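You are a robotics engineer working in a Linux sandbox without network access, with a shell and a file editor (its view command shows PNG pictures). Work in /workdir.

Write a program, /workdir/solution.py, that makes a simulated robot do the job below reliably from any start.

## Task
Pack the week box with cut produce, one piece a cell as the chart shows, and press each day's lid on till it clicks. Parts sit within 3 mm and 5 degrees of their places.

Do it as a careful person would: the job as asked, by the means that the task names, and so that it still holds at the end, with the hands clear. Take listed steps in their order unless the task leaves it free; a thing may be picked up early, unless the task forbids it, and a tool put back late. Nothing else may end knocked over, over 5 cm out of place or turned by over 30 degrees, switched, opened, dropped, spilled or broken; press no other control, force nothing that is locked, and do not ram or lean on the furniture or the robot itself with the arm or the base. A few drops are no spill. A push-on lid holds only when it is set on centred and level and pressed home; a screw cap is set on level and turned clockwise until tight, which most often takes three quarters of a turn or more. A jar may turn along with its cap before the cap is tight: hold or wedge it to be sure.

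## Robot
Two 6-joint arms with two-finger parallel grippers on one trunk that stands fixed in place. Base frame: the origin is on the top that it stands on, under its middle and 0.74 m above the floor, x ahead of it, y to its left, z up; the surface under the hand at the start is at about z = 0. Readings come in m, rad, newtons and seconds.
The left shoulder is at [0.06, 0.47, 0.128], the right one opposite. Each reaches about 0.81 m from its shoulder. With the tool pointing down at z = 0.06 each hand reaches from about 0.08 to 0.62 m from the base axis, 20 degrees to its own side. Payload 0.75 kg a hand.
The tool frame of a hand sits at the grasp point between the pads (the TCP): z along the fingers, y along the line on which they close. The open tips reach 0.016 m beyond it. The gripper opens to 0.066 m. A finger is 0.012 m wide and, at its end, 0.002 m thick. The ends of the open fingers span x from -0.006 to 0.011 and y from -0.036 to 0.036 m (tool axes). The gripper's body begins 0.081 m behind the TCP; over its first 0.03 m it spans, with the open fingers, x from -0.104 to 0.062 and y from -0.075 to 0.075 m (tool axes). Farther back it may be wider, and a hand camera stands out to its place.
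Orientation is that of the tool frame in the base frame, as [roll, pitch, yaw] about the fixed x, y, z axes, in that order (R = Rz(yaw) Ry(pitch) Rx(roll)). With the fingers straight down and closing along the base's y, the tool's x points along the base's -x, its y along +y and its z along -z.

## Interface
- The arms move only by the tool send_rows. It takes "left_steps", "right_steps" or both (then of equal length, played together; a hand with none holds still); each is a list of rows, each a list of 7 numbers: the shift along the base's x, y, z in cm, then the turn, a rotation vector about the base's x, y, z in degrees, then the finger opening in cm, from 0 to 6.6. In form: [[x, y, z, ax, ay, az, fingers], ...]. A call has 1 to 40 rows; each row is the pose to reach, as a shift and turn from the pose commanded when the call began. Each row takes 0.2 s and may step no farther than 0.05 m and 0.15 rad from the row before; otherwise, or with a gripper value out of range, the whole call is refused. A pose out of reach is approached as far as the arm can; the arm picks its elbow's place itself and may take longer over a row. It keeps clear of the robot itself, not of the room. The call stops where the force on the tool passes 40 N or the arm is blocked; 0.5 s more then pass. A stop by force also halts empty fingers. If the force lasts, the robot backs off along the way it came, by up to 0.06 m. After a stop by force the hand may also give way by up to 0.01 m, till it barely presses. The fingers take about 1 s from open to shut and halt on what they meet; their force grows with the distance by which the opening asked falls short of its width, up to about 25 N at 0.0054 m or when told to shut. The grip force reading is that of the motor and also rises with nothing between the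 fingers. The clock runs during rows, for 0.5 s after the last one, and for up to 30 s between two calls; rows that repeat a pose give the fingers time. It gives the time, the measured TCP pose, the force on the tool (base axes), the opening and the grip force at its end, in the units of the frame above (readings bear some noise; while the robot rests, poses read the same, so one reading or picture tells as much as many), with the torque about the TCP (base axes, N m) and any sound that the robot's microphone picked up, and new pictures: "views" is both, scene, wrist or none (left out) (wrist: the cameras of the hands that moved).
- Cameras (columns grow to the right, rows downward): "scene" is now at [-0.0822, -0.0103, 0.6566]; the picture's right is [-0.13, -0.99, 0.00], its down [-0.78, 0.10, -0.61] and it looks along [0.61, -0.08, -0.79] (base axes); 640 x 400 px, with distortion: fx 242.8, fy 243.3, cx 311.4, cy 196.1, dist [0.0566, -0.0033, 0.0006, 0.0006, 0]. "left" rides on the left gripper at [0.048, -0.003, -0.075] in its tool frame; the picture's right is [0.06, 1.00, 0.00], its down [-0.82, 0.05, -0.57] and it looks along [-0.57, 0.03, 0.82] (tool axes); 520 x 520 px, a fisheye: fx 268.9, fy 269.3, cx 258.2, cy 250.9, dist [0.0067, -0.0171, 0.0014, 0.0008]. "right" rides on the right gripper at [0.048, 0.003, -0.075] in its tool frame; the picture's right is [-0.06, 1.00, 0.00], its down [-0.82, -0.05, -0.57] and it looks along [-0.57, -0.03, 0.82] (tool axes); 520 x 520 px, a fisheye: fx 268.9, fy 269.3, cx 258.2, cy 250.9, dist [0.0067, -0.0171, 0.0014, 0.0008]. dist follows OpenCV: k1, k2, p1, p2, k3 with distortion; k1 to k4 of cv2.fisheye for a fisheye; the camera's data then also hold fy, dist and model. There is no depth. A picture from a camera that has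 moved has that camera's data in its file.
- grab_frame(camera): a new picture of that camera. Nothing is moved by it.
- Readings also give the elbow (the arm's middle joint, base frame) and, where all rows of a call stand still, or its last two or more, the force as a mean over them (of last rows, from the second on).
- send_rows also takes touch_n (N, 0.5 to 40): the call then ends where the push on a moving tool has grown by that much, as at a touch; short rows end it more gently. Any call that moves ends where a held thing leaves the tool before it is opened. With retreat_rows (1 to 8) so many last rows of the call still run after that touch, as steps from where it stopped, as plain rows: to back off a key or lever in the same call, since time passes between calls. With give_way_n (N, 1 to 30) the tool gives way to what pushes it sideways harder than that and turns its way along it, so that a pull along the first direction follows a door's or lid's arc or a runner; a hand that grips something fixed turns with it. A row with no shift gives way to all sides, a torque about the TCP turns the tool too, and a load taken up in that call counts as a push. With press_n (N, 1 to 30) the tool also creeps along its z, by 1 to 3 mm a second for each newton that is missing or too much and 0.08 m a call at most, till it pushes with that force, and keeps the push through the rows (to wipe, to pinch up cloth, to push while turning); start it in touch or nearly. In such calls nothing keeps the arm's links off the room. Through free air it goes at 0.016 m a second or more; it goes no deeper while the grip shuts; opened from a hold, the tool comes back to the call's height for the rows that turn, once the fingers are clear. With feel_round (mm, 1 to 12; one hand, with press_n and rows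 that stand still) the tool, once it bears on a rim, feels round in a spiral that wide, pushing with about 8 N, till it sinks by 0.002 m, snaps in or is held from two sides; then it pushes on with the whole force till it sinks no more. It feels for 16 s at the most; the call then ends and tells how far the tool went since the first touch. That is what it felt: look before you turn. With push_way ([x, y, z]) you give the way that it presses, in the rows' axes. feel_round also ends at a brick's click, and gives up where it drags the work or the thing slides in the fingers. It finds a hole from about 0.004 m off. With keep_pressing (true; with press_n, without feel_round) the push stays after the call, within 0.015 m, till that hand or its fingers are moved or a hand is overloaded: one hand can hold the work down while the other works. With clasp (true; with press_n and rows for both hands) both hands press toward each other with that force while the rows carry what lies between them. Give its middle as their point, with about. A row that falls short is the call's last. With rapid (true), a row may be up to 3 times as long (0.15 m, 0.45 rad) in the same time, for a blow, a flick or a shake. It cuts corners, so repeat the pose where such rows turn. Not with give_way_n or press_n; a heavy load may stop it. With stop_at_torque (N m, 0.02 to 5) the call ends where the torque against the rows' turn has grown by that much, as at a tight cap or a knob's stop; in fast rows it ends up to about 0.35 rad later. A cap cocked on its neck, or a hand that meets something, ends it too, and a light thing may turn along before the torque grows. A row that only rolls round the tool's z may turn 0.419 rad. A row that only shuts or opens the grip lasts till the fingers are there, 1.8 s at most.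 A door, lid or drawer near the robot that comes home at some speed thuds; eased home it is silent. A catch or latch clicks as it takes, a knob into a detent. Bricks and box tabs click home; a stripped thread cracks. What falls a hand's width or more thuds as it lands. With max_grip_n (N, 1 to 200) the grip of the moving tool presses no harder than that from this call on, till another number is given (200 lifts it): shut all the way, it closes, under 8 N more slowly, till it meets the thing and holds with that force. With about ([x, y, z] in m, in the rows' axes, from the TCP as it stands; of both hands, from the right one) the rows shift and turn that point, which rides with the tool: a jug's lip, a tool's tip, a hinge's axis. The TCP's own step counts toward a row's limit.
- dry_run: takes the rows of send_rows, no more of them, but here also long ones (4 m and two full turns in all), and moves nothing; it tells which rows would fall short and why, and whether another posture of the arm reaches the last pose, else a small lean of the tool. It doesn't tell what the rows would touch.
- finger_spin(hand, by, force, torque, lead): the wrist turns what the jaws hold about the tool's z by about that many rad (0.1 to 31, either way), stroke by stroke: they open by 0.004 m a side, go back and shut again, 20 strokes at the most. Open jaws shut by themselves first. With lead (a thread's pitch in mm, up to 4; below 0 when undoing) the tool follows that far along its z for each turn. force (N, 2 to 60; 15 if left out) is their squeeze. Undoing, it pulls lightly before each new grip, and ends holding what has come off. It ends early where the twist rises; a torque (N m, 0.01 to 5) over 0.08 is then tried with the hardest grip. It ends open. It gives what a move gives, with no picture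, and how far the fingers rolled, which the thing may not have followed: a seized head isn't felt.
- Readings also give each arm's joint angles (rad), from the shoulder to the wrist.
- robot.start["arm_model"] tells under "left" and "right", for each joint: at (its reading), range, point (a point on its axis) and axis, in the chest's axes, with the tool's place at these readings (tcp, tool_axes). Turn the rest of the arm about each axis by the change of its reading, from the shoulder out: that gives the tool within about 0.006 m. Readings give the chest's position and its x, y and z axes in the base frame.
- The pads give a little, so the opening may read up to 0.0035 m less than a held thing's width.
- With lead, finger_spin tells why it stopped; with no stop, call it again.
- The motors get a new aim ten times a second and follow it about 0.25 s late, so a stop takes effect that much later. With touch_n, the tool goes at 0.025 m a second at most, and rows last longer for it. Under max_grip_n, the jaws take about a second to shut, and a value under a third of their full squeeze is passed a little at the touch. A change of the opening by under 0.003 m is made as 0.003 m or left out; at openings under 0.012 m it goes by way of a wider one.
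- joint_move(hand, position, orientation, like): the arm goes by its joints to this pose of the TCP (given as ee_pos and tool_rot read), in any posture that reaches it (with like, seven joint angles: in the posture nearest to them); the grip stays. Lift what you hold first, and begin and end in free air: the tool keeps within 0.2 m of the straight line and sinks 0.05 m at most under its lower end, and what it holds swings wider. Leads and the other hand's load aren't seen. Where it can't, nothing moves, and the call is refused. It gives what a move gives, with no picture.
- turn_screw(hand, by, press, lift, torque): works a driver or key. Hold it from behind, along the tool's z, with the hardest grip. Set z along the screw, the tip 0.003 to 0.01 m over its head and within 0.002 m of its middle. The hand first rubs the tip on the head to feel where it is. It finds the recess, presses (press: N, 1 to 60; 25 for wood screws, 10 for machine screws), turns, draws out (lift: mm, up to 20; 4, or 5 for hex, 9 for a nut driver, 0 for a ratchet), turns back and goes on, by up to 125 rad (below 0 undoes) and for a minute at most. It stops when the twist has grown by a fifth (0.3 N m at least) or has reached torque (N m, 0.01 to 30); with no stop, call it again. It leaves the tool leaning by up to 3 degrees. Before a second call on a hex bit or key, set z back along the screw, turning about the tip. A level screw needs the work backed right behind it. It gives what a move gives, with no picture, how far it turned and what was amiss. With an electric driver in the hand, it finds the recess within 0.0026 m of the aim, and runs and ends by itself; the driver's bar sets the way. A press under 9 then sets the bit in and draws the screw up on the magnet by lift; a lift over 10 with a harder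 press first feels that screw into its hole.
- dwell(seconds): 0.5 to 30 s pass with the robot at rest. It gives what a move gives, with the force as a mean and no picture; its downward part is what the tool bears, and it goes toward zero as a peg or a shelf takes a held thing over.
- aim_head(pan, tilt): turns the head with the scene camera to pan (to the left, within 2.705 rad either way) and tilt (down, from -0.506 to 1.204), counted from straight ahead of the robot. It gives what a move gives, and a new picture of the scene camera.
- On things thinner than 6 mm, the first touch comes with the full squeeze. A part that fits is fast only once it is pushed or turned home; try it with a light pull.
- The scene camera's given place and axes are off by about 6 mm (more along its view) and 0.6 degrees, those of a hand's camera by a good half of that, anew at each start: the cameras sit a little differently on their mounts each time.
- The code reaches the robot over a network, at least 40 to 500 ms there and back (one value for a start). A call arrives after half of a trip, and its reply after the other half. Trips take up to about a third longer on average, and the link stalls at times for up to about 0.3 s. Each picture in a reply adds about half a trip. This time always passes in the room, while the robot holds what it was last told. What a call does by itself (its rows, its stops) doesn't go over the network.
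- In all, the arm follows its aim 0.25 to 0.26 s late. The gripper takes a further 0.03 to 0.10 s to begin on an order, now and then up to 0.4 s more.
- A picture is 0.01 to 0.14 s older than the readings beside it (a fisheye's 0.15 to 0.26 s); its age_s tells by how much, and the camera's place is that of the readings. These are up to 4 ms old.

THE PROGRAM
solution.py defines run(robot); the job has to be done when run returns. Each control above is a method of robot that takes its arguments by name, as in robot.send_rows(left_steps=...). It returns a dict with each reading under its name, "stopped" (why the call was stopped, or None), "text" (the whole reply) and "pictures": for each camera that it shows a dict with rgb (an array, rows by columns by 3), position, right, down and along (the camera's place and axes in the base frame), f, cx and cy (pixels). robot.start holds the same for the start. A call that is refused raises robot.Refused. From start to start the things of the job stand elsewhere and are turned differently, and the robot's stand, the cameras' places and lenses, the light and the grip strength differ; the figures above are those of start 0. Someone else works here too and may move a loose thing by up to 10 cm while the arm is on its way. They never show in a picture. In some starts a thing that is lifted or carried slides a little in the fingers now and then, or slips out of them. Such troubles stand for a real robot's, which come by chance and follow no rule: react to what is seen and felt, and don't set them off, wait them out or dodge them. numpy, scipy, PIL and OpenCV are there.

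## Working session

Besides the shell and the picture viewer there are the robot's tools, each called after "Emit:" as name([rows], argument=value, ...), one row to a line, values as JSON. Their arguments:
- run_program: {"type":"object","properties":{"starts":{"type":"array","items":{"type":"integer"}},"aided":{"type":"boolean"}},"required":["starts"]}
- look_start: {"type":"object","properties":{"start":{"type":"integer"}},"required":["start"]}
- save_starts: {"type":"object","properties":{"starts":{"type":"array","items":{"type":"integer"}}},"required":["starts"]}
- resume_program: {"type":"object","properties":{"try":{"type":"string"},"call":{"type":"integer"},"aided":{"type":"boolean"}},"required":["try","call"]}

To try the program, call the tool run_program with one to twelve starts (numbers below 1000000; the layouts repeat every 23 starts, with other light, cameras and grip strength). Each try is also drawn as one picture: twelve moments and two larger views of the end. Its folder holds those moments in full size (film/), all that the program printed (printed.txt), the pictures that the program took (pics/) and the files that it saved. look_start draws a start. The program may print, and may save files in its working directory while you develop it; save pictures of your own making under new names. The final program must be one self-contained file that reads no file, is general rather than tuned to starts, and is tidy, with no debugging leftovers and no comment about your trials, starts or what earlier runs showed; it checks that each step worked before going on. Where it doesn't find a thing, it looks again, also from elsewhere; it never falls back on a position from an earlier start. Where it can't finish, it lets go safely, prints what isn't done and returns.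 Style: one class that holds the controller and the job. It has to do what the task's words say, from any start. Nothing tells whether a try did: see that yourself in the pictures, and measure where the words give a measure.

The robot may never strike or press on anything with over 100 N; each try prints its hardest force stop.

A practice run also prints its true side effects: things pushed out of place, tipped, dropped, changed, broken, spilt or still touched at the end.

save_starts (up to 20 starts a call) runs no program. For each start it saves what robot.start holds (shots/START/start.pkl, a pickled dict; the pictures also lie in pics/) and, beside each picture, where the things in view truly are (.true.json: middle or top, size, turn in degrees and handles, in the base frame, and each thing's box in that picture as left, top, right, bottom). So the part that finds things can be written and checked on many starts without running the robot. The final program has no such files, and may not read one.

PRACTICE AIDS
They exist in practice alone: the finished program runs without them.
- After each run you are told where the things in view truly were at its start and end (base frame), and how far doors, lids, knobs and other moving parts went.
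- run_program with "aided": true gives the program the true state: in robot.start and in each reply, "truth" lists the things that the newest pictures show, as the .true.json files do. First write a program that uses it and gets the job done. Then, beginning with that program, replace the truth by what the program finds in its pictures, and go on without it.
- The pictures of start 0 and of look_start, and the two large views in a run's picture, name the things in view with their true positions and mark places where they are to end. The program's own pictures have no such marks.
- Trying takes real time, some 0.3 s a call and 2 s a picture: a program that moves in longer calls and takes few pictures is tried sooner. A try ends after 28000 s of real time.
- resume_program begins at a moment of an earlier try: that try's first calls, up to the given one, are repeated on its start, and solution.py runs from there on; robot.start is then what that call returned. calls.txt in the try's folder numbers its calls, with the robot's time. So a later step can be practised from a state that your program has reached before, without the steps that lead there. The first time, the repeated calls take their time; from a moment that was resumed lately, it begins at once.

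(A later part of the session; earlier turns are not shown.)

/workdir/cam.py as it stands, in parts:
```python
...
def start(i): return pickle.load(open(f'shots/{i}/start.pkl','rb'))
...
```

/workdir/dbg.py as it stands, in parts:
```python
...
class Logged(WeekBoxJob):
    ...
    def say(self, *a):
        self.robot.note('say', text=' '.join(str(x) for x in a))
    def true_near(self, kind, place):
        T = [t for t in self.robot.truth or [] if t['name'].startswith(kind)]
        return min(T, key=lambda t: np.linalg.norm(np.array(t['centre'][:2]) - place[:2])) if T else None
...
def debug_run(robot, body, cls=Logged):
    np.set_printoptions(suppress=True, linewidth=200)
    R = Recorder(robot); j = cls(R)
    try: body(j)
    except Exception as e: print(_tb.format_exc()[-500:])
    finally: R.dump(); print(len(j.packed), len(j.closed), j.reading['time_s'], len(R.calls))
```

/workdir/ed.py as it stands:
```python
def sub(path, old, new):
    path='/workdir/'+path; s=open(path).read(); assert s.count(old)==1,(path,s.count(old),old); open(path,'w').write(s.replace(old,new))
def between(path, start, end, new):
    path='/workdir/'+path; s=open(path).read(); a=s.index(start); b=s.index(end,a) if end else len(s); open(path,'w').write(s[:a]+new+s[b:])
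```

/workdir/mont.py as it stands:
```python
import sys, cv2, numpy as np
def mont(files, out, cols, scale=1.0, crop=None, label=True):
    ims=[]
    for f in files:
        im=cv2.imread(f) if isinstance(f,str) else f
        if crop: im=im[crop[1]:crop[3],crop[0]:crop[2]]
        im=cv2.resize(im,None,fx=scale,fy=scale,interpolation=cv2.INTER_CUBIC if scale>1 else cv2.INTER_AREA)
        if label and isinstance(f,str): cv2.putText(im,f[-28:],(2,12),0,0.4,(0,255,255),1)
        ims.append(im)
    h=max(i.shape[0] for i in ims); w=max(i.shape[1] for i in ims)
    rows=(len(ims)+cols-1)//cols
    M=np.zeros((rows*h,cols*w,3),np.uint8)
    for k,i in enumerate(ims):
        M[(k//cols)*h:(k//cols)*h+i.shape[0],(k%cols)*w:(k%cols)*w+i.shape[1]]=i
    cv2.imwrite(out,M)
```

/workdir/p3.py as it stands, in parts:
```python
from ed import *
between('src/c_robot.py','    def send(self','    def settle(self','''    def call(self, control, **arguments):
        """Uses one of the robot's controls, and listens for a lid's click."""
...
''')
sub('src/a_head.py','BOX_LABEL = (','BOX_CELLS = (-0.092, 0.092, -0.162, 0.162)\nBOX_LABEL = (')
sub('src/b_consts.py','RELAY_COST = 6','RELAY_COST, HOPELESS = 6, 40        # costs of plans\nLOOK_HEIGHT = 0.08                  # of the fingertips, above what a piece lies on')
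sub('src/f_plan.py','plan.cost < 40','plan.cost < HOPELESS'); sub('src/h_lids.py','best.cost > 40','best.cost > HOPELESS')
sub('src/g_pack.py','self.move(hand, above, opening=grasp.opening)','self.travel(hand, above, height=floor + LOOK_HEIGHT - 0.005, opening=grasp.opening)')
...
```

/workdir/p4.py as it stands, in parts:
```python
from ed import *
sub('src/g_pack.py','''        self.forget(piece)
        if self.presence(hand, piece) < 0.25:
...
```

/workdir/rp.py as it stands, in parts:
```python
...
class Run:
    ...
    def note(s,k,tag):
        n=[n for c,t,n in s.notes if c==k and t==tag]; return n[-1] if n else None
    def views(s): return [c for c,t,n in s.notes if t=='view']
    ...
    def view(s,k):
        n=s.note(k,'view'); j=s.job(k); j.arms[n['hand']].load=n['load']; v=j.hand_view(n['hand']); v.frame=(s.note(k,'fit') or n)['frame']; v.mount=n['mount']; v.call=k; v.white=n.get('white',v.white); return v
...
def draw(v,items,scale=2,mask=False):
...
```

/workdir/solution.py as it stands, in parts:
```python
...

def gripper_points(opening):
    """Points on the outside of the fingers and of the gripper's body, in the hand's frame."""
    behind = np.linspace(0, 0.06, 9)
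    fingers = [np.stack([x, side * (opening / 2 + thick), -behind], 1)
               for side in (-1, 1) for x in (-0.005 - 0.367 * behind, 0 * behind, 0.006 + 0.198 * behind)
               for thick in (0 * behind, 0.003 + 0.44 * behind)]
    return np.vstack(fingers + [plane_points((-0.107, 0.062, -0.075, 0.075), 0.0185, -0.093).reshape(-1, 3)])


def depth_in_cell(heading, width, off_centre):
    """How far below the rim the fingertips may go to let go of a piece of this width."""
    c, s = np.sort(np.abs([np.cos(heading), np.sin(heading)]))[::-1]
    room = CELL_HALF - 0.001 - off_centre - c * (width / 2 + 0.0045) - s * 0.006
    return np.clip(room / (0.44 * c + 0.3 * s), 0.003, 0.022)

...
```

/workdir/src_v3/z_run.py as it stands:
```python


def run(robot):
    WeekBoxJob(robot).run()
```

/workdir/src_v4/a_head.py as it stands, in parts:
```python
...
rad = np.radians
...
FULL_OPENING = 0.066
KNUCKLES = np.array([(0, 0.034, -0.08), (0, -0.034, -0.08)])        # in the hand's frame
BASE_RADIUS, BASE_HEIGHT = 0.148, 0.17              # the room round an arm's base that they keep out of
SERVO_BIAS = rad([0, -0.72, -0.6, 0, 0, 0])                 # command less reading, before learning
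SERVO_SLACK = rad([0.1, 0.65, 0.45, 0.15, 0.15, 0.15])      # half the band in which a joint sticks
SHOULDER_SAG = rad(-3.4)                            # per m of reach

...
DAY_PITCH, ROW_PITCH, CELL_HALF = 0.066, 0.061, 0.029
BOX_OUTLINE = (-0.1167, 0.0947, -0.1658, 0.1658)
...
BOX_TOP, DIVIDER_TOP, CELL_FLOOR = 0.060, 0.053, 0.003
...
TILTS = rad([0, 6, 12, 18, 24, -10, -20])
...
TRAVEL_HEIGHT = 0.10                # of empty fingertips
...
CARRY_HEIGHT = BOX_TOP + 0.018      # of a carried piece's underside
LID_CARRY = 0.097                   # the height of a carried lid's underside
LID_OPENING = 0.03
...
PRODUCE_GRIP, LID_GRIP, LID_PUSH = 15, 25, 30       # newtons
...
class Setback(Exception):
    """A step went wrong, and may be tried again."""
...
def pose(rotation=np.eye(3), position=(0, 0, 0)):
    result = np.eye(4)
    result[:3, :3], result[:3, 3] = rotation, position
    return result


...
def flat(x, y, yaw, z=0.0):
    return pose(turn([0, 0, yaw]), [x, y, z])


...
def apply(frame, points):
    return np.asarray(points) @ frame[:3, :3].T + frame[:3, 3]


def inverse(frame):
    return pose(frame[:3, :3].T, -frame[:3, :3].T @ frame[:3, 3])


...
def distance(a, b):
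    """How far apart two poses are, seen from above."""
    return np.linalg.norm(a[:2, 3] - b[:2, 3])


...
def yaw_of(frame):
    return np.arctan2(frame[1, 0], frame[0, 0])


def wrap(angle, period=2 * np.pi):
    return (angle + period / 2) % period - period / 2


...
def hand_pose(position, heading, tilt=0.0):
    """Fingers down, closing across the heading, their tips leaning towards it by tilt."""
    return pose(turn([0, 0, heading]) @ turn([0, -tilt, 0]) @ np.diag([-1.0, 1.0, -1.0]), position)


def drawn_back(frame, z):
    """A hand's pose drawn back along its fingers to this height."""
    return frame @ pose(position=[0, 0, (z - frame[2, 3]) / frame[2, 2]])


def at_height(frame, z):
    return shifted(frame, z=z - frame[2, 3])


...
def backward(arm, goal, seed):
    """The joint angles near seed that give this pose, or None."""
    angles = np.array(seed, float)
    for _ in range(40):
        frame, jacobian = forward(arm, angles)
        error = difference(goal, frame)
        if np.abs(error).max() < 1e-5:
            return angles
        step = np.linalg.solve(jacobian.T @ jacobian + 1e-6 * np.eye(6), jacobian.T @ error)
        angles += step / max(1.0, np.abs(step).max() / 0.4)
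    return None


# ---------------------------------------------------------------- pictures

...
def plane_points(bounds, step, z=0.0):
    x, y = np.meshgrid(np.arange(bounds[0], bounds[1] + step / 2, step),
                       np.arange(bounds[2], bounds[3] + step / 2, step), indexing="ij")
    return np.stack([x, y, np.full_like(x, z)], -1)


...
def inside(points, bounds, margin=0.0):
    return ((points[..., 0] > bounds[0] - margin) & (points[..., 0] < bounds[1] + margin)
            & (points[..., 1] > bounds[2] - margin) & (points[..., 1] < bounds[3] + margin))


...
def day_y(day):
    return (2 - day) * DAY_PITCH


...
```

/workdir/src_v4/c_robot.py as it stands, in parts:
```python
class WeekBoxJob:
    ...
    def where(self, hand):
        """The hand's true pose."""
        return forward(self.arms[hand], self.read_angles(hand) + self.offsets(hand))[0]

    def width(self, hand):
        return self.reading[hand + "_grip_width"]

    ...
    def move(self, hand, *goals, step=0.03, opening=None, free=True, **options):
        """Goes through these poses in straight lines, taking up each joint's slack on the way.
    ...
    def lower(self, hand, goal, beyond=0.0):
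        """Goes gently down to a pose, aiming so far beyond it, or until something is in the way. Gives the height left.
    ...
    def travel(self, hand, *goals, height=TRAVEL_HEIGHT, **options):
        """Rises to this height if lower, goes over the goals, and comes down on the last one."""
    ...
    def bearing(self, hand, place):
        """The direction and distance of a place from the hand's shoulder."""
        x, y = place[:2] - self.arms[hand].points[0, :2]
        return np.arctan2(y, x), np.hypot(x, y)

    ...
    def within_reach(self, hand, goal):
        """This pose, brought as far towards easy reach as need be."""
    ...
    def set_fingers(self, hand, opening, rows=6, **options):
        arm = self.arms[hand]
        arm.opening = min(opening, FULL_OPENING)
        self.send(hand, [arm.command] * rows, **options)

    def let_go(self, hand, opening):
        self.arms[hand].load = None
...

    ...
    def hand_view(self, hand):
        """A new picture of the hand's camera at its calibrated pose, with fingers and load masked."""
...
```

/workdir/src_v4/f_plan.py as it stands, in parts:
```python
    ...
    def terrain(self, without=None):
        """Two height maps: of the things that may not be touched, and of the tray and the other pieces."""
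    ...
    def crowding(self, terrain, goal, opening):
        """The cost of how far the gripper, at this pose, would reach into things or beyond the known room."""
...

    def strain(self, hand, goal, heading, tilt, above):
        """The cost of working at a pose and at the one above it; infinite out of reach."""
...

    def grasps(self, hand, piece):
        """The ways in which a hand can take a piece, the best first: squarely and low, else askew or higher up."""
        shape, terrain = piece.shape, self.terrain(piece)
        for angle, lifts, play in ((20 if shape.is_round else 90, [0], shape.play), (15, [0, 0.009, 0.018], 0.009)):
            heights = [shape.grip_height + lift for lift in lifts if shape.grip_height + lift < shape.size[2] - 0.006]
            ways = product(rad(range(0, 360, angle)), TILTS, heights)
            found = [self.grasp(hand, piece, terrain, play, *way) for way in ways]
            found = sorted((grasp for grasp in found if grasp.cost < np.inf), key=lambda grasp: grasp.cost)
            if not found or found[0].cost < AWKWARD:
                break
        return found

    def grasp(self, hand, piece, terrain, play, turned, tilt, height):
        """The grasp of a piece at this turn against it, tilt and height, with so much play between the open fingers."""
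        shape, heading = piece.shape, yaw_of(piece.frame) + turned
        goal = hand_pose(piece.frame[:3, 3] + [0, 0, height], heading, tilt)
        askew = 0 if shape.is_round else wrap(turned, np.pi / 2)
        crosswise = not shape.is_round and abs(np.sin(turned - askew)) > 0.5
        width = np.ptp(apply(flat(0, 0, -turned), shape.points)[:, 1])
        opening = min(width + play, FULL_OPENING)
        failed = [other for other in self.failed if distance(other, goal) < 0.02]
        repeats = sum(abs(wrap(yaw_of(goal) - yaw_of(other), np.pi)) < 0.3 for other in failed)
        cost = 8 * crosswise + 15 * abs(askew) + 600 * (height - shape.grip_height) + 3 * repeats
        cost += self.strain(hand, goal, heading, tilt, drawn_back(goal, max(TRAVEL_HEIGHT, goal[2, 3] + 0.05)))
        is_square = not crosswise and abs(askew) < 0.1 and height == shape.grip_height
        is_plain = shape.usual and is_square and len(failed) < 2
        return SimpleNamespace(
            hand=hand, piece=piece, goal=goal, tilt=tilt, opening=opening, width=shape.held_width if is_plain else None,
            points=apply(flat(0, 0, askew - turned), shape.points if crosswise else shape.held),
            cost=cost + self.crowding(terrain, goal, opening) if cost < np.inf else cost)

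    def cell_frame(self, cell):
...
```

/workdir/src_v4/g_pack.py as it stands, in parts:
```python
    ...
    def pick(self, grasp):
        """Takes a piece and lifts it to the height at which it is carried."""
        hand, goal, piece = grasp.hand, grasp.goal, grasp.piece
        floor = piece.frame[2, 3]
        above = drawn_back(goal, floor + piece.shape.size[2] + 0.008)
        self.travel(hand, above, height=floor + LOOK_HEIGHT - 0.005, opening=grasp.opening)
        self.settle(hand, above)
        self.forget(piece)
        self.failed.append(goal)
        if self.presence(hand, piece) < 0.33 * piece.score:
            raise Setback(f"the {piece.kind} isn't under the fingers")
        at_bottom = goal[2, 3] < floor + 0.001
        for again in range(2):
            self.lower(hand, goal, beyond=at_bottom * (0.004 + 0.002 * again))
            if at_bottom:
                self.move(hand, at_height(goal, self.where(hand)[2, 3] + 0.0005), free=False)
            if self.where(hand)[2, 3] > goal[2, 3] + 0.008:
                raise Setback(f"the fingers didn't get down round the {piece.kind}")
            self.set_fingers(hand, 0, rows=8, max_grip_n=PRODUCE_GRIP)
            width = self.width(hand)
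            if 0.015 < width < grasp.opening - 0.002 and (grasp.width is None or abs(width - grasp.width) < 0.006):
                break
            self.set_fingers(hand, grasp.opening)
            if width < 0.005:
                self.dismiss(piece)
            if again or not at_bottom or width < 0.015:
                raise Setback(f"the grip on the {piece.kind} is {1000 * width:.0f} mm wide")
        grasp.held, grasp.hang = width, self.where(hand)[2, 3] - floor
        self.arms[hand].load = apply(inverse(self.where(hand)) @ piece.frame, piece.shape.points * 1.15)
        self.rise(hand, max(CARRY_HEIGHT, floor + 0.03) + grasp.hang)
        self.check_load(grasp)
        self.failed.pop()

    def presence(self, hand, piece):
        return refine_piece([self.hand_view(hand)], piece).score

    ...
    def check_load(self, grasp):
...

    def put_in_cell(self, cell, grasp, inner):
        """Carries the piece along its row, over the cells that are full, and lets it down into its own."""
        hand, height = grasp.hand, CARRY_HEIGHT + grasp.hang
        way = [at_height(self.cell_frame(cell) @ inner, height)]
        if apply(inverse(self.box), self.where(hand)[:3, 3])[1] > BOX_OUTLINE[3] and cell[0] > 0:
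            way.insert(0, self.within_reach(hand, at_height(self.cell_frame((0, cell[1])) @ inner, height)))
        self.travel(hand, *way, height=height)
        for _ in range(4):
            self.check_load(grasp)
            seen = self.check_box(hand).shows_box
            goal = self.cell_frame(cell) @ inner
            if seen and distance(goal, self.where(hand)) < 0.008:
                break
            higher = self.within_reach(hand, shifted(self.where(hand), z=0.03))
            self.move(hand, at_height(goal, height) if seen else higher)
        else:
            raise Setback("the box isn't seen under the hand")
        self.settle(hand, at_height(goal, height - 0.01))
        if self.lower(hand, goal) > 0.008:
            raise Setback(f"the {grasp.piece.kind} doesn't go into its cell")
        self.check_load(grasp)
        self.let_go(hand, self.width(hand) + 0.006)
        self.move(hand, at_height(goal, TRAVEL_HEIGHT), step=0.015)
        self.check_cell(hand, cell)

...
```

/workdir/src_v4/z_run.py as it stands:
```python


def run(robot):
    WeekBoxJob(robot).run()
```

View /tmp/m1.png

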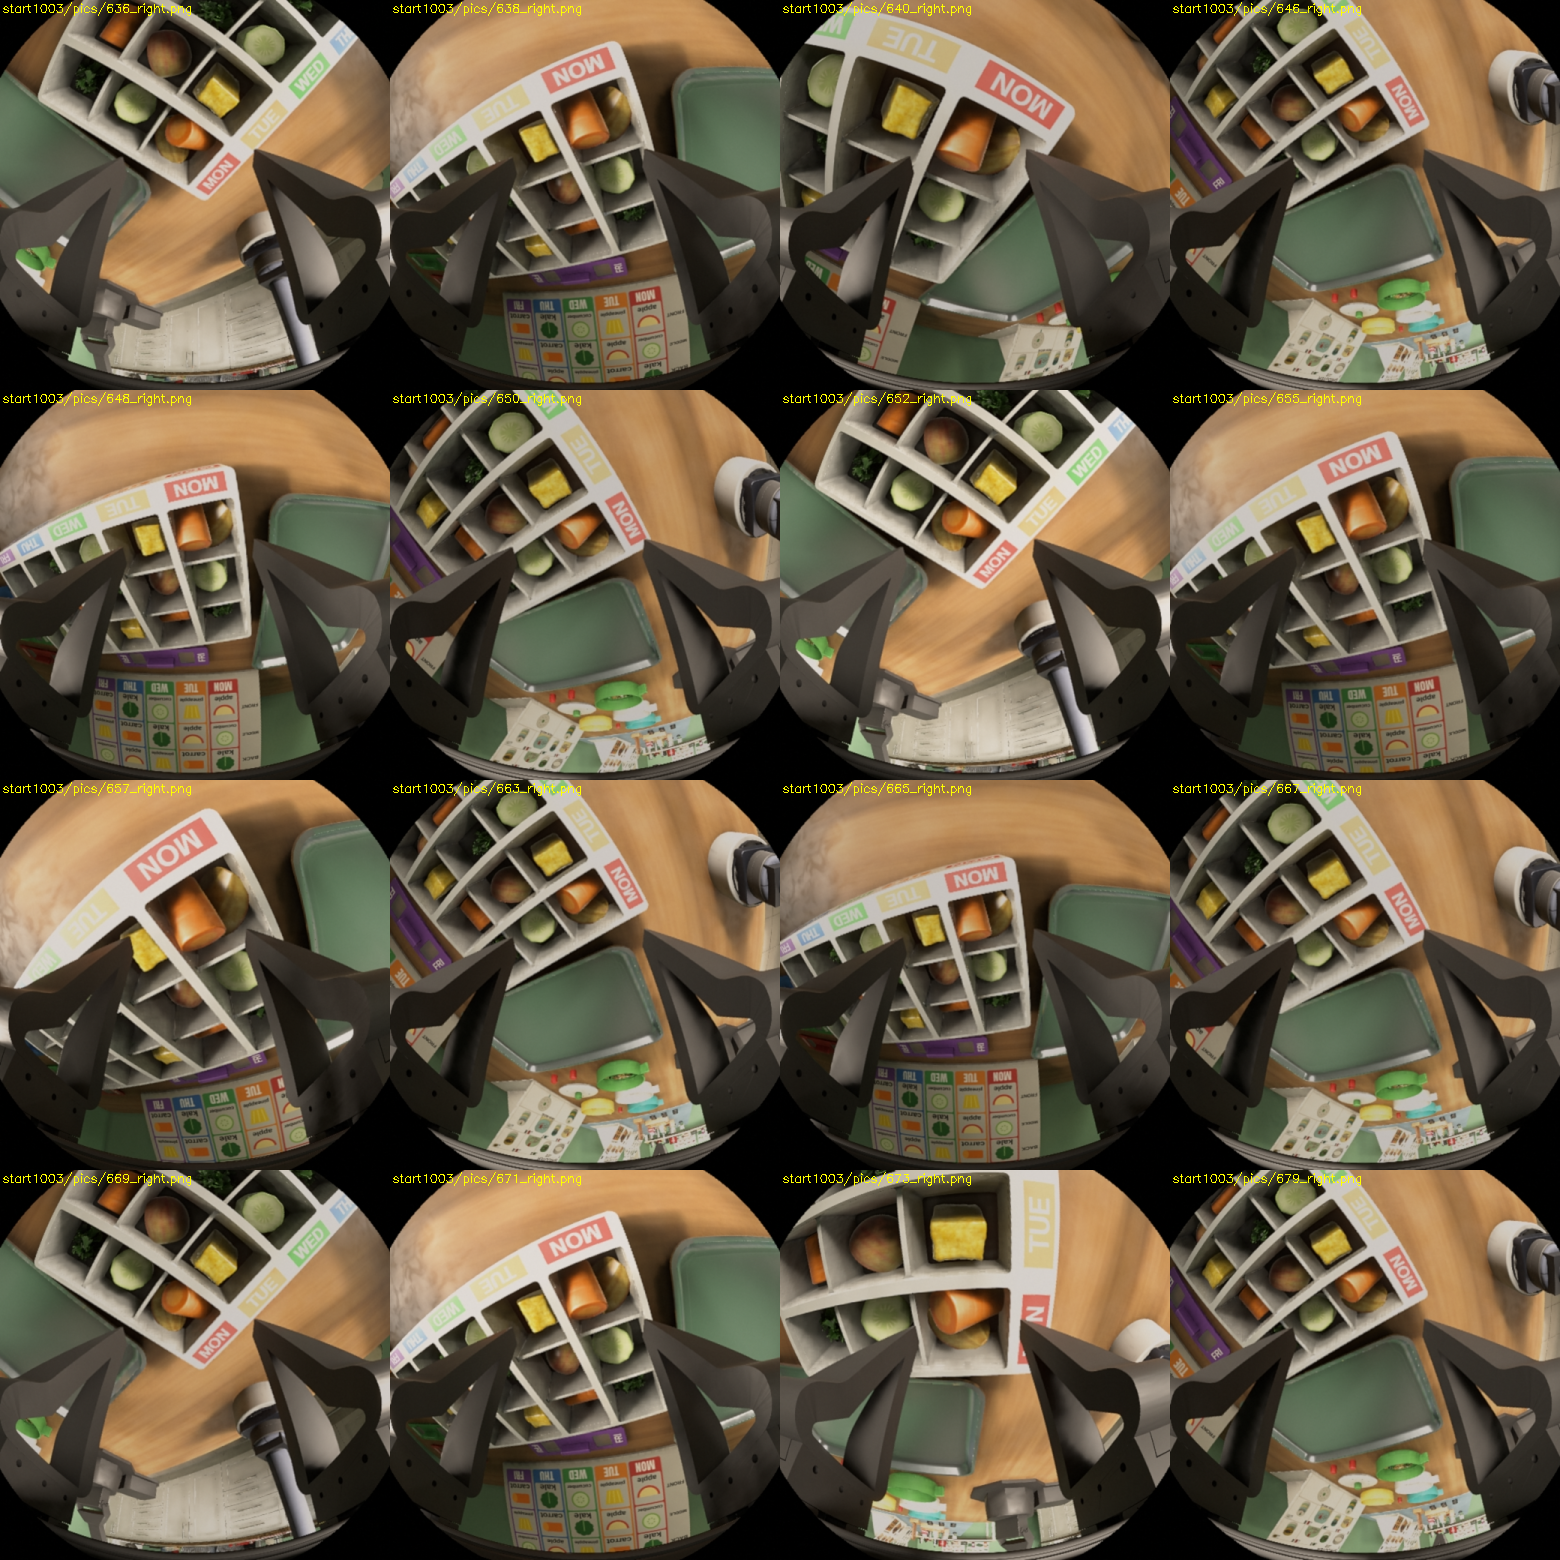

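```bash
cd /workdir && rm /tmp/m1.png; cat > post.py <<'E'
from rp import *
C=[]
for run in ('035_start127','035_start136','035_start81'):
  r=Run(run)
  for k in r.views():
    n=r.note(k,'view'); f=r.note(k,'fit')
    if not f: continue
    fr=f['frame']; p=apply(inverse(fr),[0,0,0.05])
    if p[2]>0 and np.hypot(*p[:2])/p[2]<1.6: C.append((np.linalg.norm(p),r,k))
C.sort(key=lambda c:c[0]); ims=[]
for d,r,k in C[:12:3]:
        v=r.view(k); a=np.linspace(0,2*np.pi,30)
        ring=lambda R,z: np.stack([R*np.cos(a),R*np.sin(a),0*a+z],1)
        ims.append(draw(v,[(ring(.05,0),(0,0,255)),(ring(.03,.1),(0,255,0)),(ring(.03,.2),(255,0,0)),([[0,0,z] for z in np.arange(0,.3,.02)],(0,255,255))],1)); print(d,v.frame[:3,3])
mont(ims,'/tmp/m1.png',2)
E
python3 post.py
```

```text
0.3604295526261568 [0.3023 0.1364 0.1911]
0.37083372557977756 [0.3331 0.0334 0.2095]
0.38948156645067766 [0.3491 0.049  0.2157]
0.42162840682528163 [0.335  0.2207 0.1798]
```

View /tmp/m1.png

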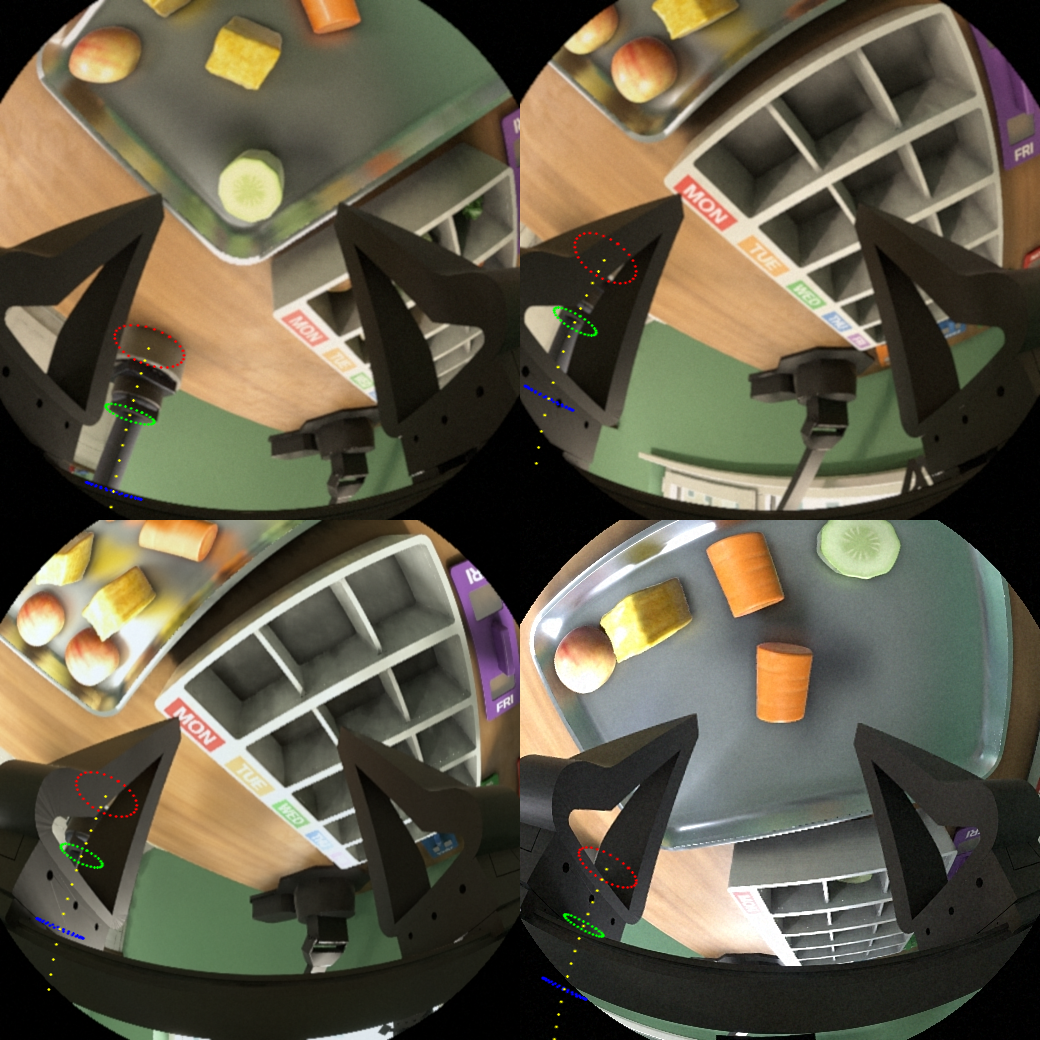

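```bash
cd /workdir && cp -r src src_v5 && cat ed.py build.py && sed -n '140,215p' solution.py
```

```text
def sub(path, old, new):
    path='/workdir/'+path; s=open(path).read(); assert s.count(old)==1,(path,s.count(old),old); open(path,'w').write(s.replace(old,new))
def between(path, start, end, new):
    path='/workdir/'+path; s=open(path).read(); a=s.index(start); b=s.index(end,a) if end else len(s); open(path,'w').write(s[:a]+new+s[b:])
import sys,glob
parts=sorted(glob.glob('src/[a-y]_*.py'))
text=''.join(open(p).read() for p in parts)
if len(sys.argv)>1: text+=open('dbg.py').read()+open(sys.argv[1]).read()
else: text+=open('src/z_run.py').read()
open('solution.py','w').write(text)
compile(text,'solution.py','exec')


def difference(a, b):
    """The turn and shift, in base axes, that take pose b to pose a."""
    return np.r_[Rotation.from_matrix(a[:3, :3] @ b[:3, :3].T).as_rotvec(), a[:3, 3] - b[:3, 3]]


def distance(a, b):
    """How far apart two poses are, seen from above."""
    return np.linalg.norm(a[:2, 3] - b[:2, 3])


def waypoints(start, goal, step, angle):
    """The poses on the straight way from start to goal, no more than this shift and turn apart."""
    way = difference(goal, start)
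    count = int(max(np.linalg.norm(way[3:]) / step, np.linalg.norm(way[:3]) / angle)) + 1
    return [pose(turn(part[:3]) @ start[:3, :3], start[:3, 3] + part[3:])
            for part in np.arange(1, count + 1)[:, None] / count * way]


def yaw_of(frame):
    return np.arctan2(frame[1, 0], frame[0, 0])


def wrap(angle, period=2 * np.pi):
    return (angle + period / 2) % period - period / 2


def orthonormal(columns):
    u, _, vt = np.linalg.svd(np.array(columns, float).T)
    return u @ vt


def updated(state, doubt, own, values, covariance):
    """A state and its covariance, given the new values and covariance of a part of it."""
    prior = doubt[np.ix_(own, own)]
    gain = doubt[:, own] @ np.linalg.inv(prior)
    return state + gain @ (values - state[own]), doubt - gain @ (prior - covariance) @ gain.T


def hand_pose(position, heading, tilt=0.0):
    """Fingers down, closing across the heading, their tips leaning towards it by tilt."""
    return pose(turn([0, 0, heading]) @ turn([0, -tilt, 0]) @ np.diag([-1.0, 1.0, -1.0]), position)


def drawn_back(frame, z):
    """A hand's pose drawn back along its fingers to this height."""
    return frame @ pose(position=[0, 0, (z - frame[2, 3]) / frame[2, 2]])


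def at_height(frame, z):
    return shifted(frame, z=z - frame[2, 3])


def forward(arm, angles):
    """The hand's pose at these joint angles, and its Jacobian."""
    frame, axes, points = np.eye(4), [], []
    for axis, point, angle in zip(arm.axes, arm.points, angles - arm.zero):
        axes.append(frame[:3, :3] @ axis)
        points.append(apply(frame, point))
        rotation = turn(axis * angle)
        frame = frame @ pose(rotation, point - rotation @ point)
    frame = frame @ arm.home
    return frame, np.hstack([axes, np.cross(axes, frame[:3, 3] - np.array(points))]).T


def backward(arm, goal, seed):
    """The joint angles near seed that give this pose, or None."""
    angles = np.array(seed, float)
    for _ in range(40):
        frame, jacobian = forward(arm, angles)
        error = difference(goal, frame)
        if np.abs(error).max() < 1e-5:
            return angles
        step = np.linalg.solve(jacobian.T @ jacobian + 1e-6 * np.eye(6), jacobian.T @ error)
        angles += step / max(1.0, np.abs(step).max() / 0.4)
```

```bash
cd /workdir && python3 - <<'E'
from ed import *
sub('src/a_head.py','''BASE_RADIUS, BASE_HEIGHT = 0.148, 0.17              # the room round an arm's base that they keep out of
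''','''BASE_RADIUS, BASE_HEIGHT = 0.148, 0.17              # the room round an arm's base that they keep out of
GRIPPER_BODY = (-0.107, 0.062, -0.075, 0.075)       # its least and most x and y, in the hand's frame
POST, POST_ROOM = (-0.01, 0.0), 0.035               # the post that bears the head
''')
sub('src/a_head.py','''LID_CARRY = 0.097 ''','''LANE_X, LANE_Y = -0.155, 0.2        # in the box's frame: where pieces pass before it and beside it
LID_CARRY = 0.097 ''')
import glob
f=[p for p in glob.glob('src/*.py') if 'def gripper_points' in open(p).read()][0]
sub(f,'plane_points((-0.107, 0.062, -0.075, 0.075), 0.0185, -0.093)','plane_points(GRIPPER_BODY, 0.0185, -0.093)')
sub('src/c_robot.py','''            return None
        was = arm.points[4]''','''            return None
        if inside(apply(inverse(goal), [*POST, goal[2, 3] + 0.12]), GRIPPER_BODY, POST_ROOM):
            return None
        was = arm.points[4]''')
between('src/g_pack.py','    def put_in_cell','        for _ in range(4):','''    def way_round(self, cell, grasp, goal):
        """The poses that lead to one above a cell over the fewest other cells; what falls in is hard to get out."""
        (day, row), hand = cell, grasp.hand
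        y = min(apply(inverse(self.box), self.where(hand)[:3, 3])[1], LANE_Y)
        if abs(y - day_y(day)) < DAY_PITCH / 2:
            return []
        if y > BOX_OUTLINE[3] and (day == 0 or hand == "left" and day <= row):
            return [pose(goal[:3, :3], apply(self.box, [(row - 1) * ROW_PITCH, y, goal[2, 3]]))]
        first, last = apply(self.box, [(LANE_X, y, goal[2, 3]), (LANE_X, day_y(day), goal[2, 3])])
        first[0] = max(first[0], POST[0] + POST_ROOM + 0.1)
        return [hand_pose(first, self.bearing(hand, first)[0], grasp.tilt), pose(goal[:3, :3], last)]

    def put_in_cell(self, cell, grasp, inner):
        """Carries the piece to its cell and lets it down into it."""
        hand, height = grasp.hand, CARRY_HEIGHT + grasp.hang
        above = at_height(self.cell_frame(cell) @ inner, height)
        for goal in [self.within_reach(hand, each) for each in self.way_round(cell, grasp, above)] + [above]:
            self.travel(hand, goal, height=height)
            self.check_load(grasp)
''')
sub('src/g_pack.py','''        above = drawn_back(goal, floor + piece.shape.size[2] + 0.008)
''','''        above = drawn_back(goal, max(floor + piece.shape.size[2], grasp.is_scoop * BOX_TOP) + 0.008)
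''')
between('src/g_pack.py','''            self.lower(hand, goal, beyond=at_bottom''','''            self.set_fingers(hand, 0, rows=8, max_grip_n=PRODUCE_GRIP)''','''            if grasp.is_scoop:
                self.sink_into_cell(grasp)
            else:
                self.sink_round_piece(grasp, beyond=at_bottom * (0.004 + 0.002 * again))
''')
sub('src/g_pack.py','''    def presence(self''','''    def sink_round_piece(self, grasp, beyond):
        """Lowers the open fingers. Aimed beyond a grasp at the very bottom, they find the floor and ease off it."""
        hand, goal = grasp.hand, grasp.goal
        self.lower(hand, goal, beyond)
        if beyond:
            self.move(hand, at_height(goal, self.where(hand)[2, 3] + 0.0005), free=False)
        if self.where(hand)[2, 3] > goal[2, 3] + 0.008:
            raise Setback(f"the fingers didn't get down round the {grasp.piece.kind}")

    def sink_into_cell(self, grasp):
        """Shuts the tapered fingers step by step until they meet the piece, each time as deep as the cell lets them."""
        hand, goal = grasp.hand, grasp.goal
        for opening in np.arange(grasp.opening, 0.022, -0.004):
            self.set_fingers(hand, opening, rows=2, max_grip_n=PRODUCE_GRIP)
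            depth = depth_in_cell(yaw_of(goal) - self.state[26], self.width(hand) - 0.006, 0)
            self.lower(hand, at_height(goal, max(goal[2, 3], BOX_TOP - depth)))
            if self.width(hand) > opening + 0.002:
                return

    def presence(self''')
sub('src/f_plan.py','''        shape, terrain = piece.shape, self.terrain(piece)
        for angle,''','''        shape, terrain = piece.shape, self.terrain(piece)
        for cell in self.packed:
            if inside(apply(inverse(self.cell_frame(cell)), piece.frame[:3, 3]), (0, 0, 0, 0), 0.022):
                return self.scoops(hand, piece, self.cell_frame(cell))
        for angle,''')
sub('src/f_plan.py','''        failed = [other for other in self.failed if distance(other, goal) < 0.02]
        repeats = sum(abs(wrap(yaw_of(goal) - yaw_of(other), np.pi)) < 0.3 for other in failed)
        cost = 8 * crosswise + 15 * abs(askew) + 600 * (height - shape.grip_height) + 3 * repeats
''','''        failures, repeats = self.failures(goal)
        cost = 8 * crosswise + 15 * abs(askew) + 600 * (height - shape.grip_height) + 3 * repeats
''')
sub('src/f_plan.py','is_square and len(failed) < 2','is_square and failures < 2')
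sub('src/f_plan.py','''            points=apply(flat(0, 0, askew - turned), shape.points if crosswise else shape.held),
            cost=cost + self.crowding(terrain, goal, opening) if cost < np.inf else cost)
''','''            points=apply(flat(0, 0, askew - turned), shape.points if crosswise else shape.held), is_scoop=False,
            cost=cost + self.crowding(terrain, goal, opening) if cost < np.inf else cost)

    def scoops(self, hand, piece, middle):
        """The ways to take a piece that has fallen into a packed cell. The fingers have to keep to the cell's middle."""
        found, shape = [], piece.shape
        for heading, tilt in product(rad(range(0, 360, 45)), TILTS[:3]):
            goal = middle @ hand_pose((0, 0, piece.frame[2, 3] + shape.grip_height), heading, tilt)
            points = apply(inverse(middle @ flat(0, 0, heading)) @ piece.frame, shape.points)
            opening = 0.05 + 0.008 * abs(np.sin(2 * heading))
            cost = 200 * max(np.abs(points[:, 1]).max() - opening / 2, -0.004) + 200 * abs(points[:, 0].mean())
            cost += 3 * self.failures(goal)[1]
            cost += self.strain(hand, goal, heading + self.state[26], tilt, at_height(goal, TRAVEL_HEIGHT))
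            found.append(SimpleNamespace(hand=hand, piece=piece, goal=goal, tilt=tilt, opening=opening, width=None,
                                         points=points - [0, points[:, 1].mean(), 0], is_scoop=True, cost=cost))
        return sorted((grasp for grasp in found if grasp.cost < np.inf), key=lambda grasp: grasp.cost)

    def failures(self, goal):
        """How many grasps have gone wrong at this place, and how many of them at this heading."""
        failed = [other for other in self.failed if distance(other, goal) < 0.02]
        return len(failed), sum(abs(wrap(yaw_of(goal) - yaw_of(other), np.pi)) < 0.3 for other in failed)
''')
sub('src/g_pack.py','''        grasp.held, grasp.hang = width, self.where(hand)[2, 3] - floor
''','''        grasp.held, grasp.hang = width, max(self.where(hand)[2, 3] - floor, 0.03 if grasp.is_scoop else -1)
''')
E
grep -n -A4 "def inside" solution.py
cat > e14.py <<'E'
import builtins
class Clumsy(Logged):
    """drops pieces on purpose on the way to their cells"""
    drops=0
    def way_round(self, cell, grasp, goal):
        way=super().way_round(cell, grasp, goal)
        if not hasattr(self,'rng'): self.rng=np.random.default_rng(int(1e5*abs(self.robot.start['left_ee_pos'][1]))+SEED); self.dropped=set()
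        day,row=cell; hand=grasp.hand; self.say('way',cell,hand,[w[:2,3].round(3).tolist() for w in way])
        if cell in self.dropped or day==0 or not way: return way
        self.dropped.add(cell)
        if len(way)==2 and (row==0 or self.rng.random()<LANE_SHARE):
            if self.rng.random()>LANE_SHARE*2: return way
            what='lane'; y=self.rng.uniform(day_y(day),LANE_Y); x=LANE_X
            self.travel(hand,self.within_reach(hand,way[0]),height=goal[2,3]); to=apply(self.box,[x,y,goal[2,3]]); to[0]=max(to[0],.125)
            to=pose(way[0][:3,:3] if y>.05 else goal[:3,:3],to)
        else:
            what='cell'
            for w in way: self.travel(hand,self.within_reach(hand,w),height=goal[2,3])
            if len(way)==2: x,y=self.rng.uniform(-.095,(row-1)*ROW_PITCH-.035),day_y(day)
            else: x,y=(row-1)*ROW_PITCH,self.rng.uniform(day_y(day)+.037,.165)
            to=pose(goal[:3,:3],apply(self.box,[x,y,goal[2,3]]))
        self.travel(hand,self.within_reach(hand,to),height=goal[2,3])
        self.let_go(hand,FULL_OPENING); self.hand_view(hand)
        t=self.true_near(grasp.piece.kind,to[:3,3])
        self.say('DROP',what,grasp.piece.kind,cell,np.round([x,y],3),t and (apply(inverse(self.box),t['centre']).round(3),t['tilt'],np.round(t['size'],3)))
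        raise Setback('dropped')
    def sink_into_cell(self, grasp):
        super().sink_into_cell(grasp); self.say('scoop z %.3f w %.3f'%(self.where(grasp.hand)[2,3],self.width(grasp.hand)))
    def close_full_days(self): pass
SEED=1; LANE_SHARE=.25
def run(robot):
    def body(j):
        j.run(); j.robot.grab_frame(camera='scene')
    p=builtins.print; globals()['print']=lambda *a: None if str(a[0]).startswith(('Setback','Not done')) else p(*a)
    debug_run(robot,body,Clumsy)
E
python3 build.py e14.py && cat lg.py ck.py
```

```text
319:def inside(points, bounds, margin=0.0):
320-    return ((points[..., 0] > bounds[0] - margin) & (points[..., 0] < bounds[1] + margin)
321-            & (points[..., 1] > bounds[2] - margin) & (points[..., 1] < bounds[3] + margin))
322-
323-
import pickle,sys,glob,numpy as np
d=glob.glob('runs/'+sys.argv[1]+'*')[0] if not sys.argv[1].startswith('runs') else sys.argv[1]
d='runs/'+sys.argv[1] if glob.glob('runs/'+sys.argv[1]) else d
calls,notes=pickle.load(open(d+'/log.pkl','rb')); a=int(sys.argv[2]) if len(sys.argv)>2 else 0; b=int(sys.argv[3]) if len(sys.argv)>3 else 10**6
full=len(sys.argv)>4
for k,(n,kw,r) in enumerate(calls):
    if not a<=k<=b: continue
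    if full and 'time_s' in r and n!='grab_frame':
        h='left' if 'left_steps' in kw else 'right'
        print(k,n,h[0],len(kw.get(h+'_steps',[])),{x:y for x,y in kw.items() if 'steps' not in x} or '','t%.1f'%r['time_s'],r[h+'_ee_pos'],'w%.1f g%.1f'%(r[h+'_grip_width']*1000,r[h+'_grip_force']),r[h+'_contact_force'],r.get('stopped') or '',r.get('heard') or '')
    elif r.get('stopped'): print(k,'STOP',r['stopped'][:70])
    elif r.get('heard'): print(k,'HEARD',r['heard'])
    for c,t,x in notes:
        if c==k and t=='say': print(k,'  ',x['text'])
        if c==k and t=='fit' and full: print(k,'   fit %.2f n%d s%.0f'%(x['share'],x['in_view'],x['surprise']))
from rp import *
CH=[['apple','cucumber','kale'],['pineapple','apple','carrot'],['cucumber','kale','pineapple'],['kale','carrot','apple'],['carrot','pineapple','cucumber']]
for d in sorted(glob.glob('runs/'+sys.argv[1]+'*')):
    calls,notes=pickle.load(open(d+'/log.pkl','rb'))
    cells={}; lids={}; box=None
    for n,kw,r in calls:
        T=r.get('truth') or []
        b=true_box(T)
        if b is None: continue
        box=b
        for t in T:
            p=apply(inverse(box),t['centre']); kind=t['name'].split()[0]
            if kind in KINDS and inside(p,(-.092,.092,-.166,.166)) and p[2]<.045:
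                cells[int(round(2-p[1]/DAY_PITCH)),int(round(p[0]/ROW_PITCH+1))]=(kind,t['foot_top_z'][1])
            if 'lid' in t['name']:
                day=[x.lower() for x in DAYS].index(kind); lids[day]=(round(1000*np.hypot(p[0],p[1]-day_y(day)),1),round(1000*p[2]),t.get('tilt'))
    bad=[(c,cells.get(c)) for c in np.ndindex(5,3) if cells.get(c,[0])[0]!=CH[c[0]][c[1]]]
    high=[(c,v) for c,v in cells.items() if v[1]>.052]
    say=[(c,n['text']) for c,t,n in notes if t=='say']
    pres=[float(s.split()[-1]) for c,s in say if s.startswith('presence')]
    last=[r['time_s'] for n,kw,r in calls if 'time_s' in r][-1]
    print(d[5:],'t%.0f'%last,'calls',len(calls),'picks',len(pres),'minpres',sorted(pres)[:2],'bad',bad,'high',high,'lids',len(lids),[v for v in lids.values() if v[0]>2.5 or v[1]!=69],'snaps',sum('snap' in str(r.get('heard')) for n,kw,r in calls))
    for c,s in say:
        if 'SETBACK' in s: print('     ',c,s[8:120])
```

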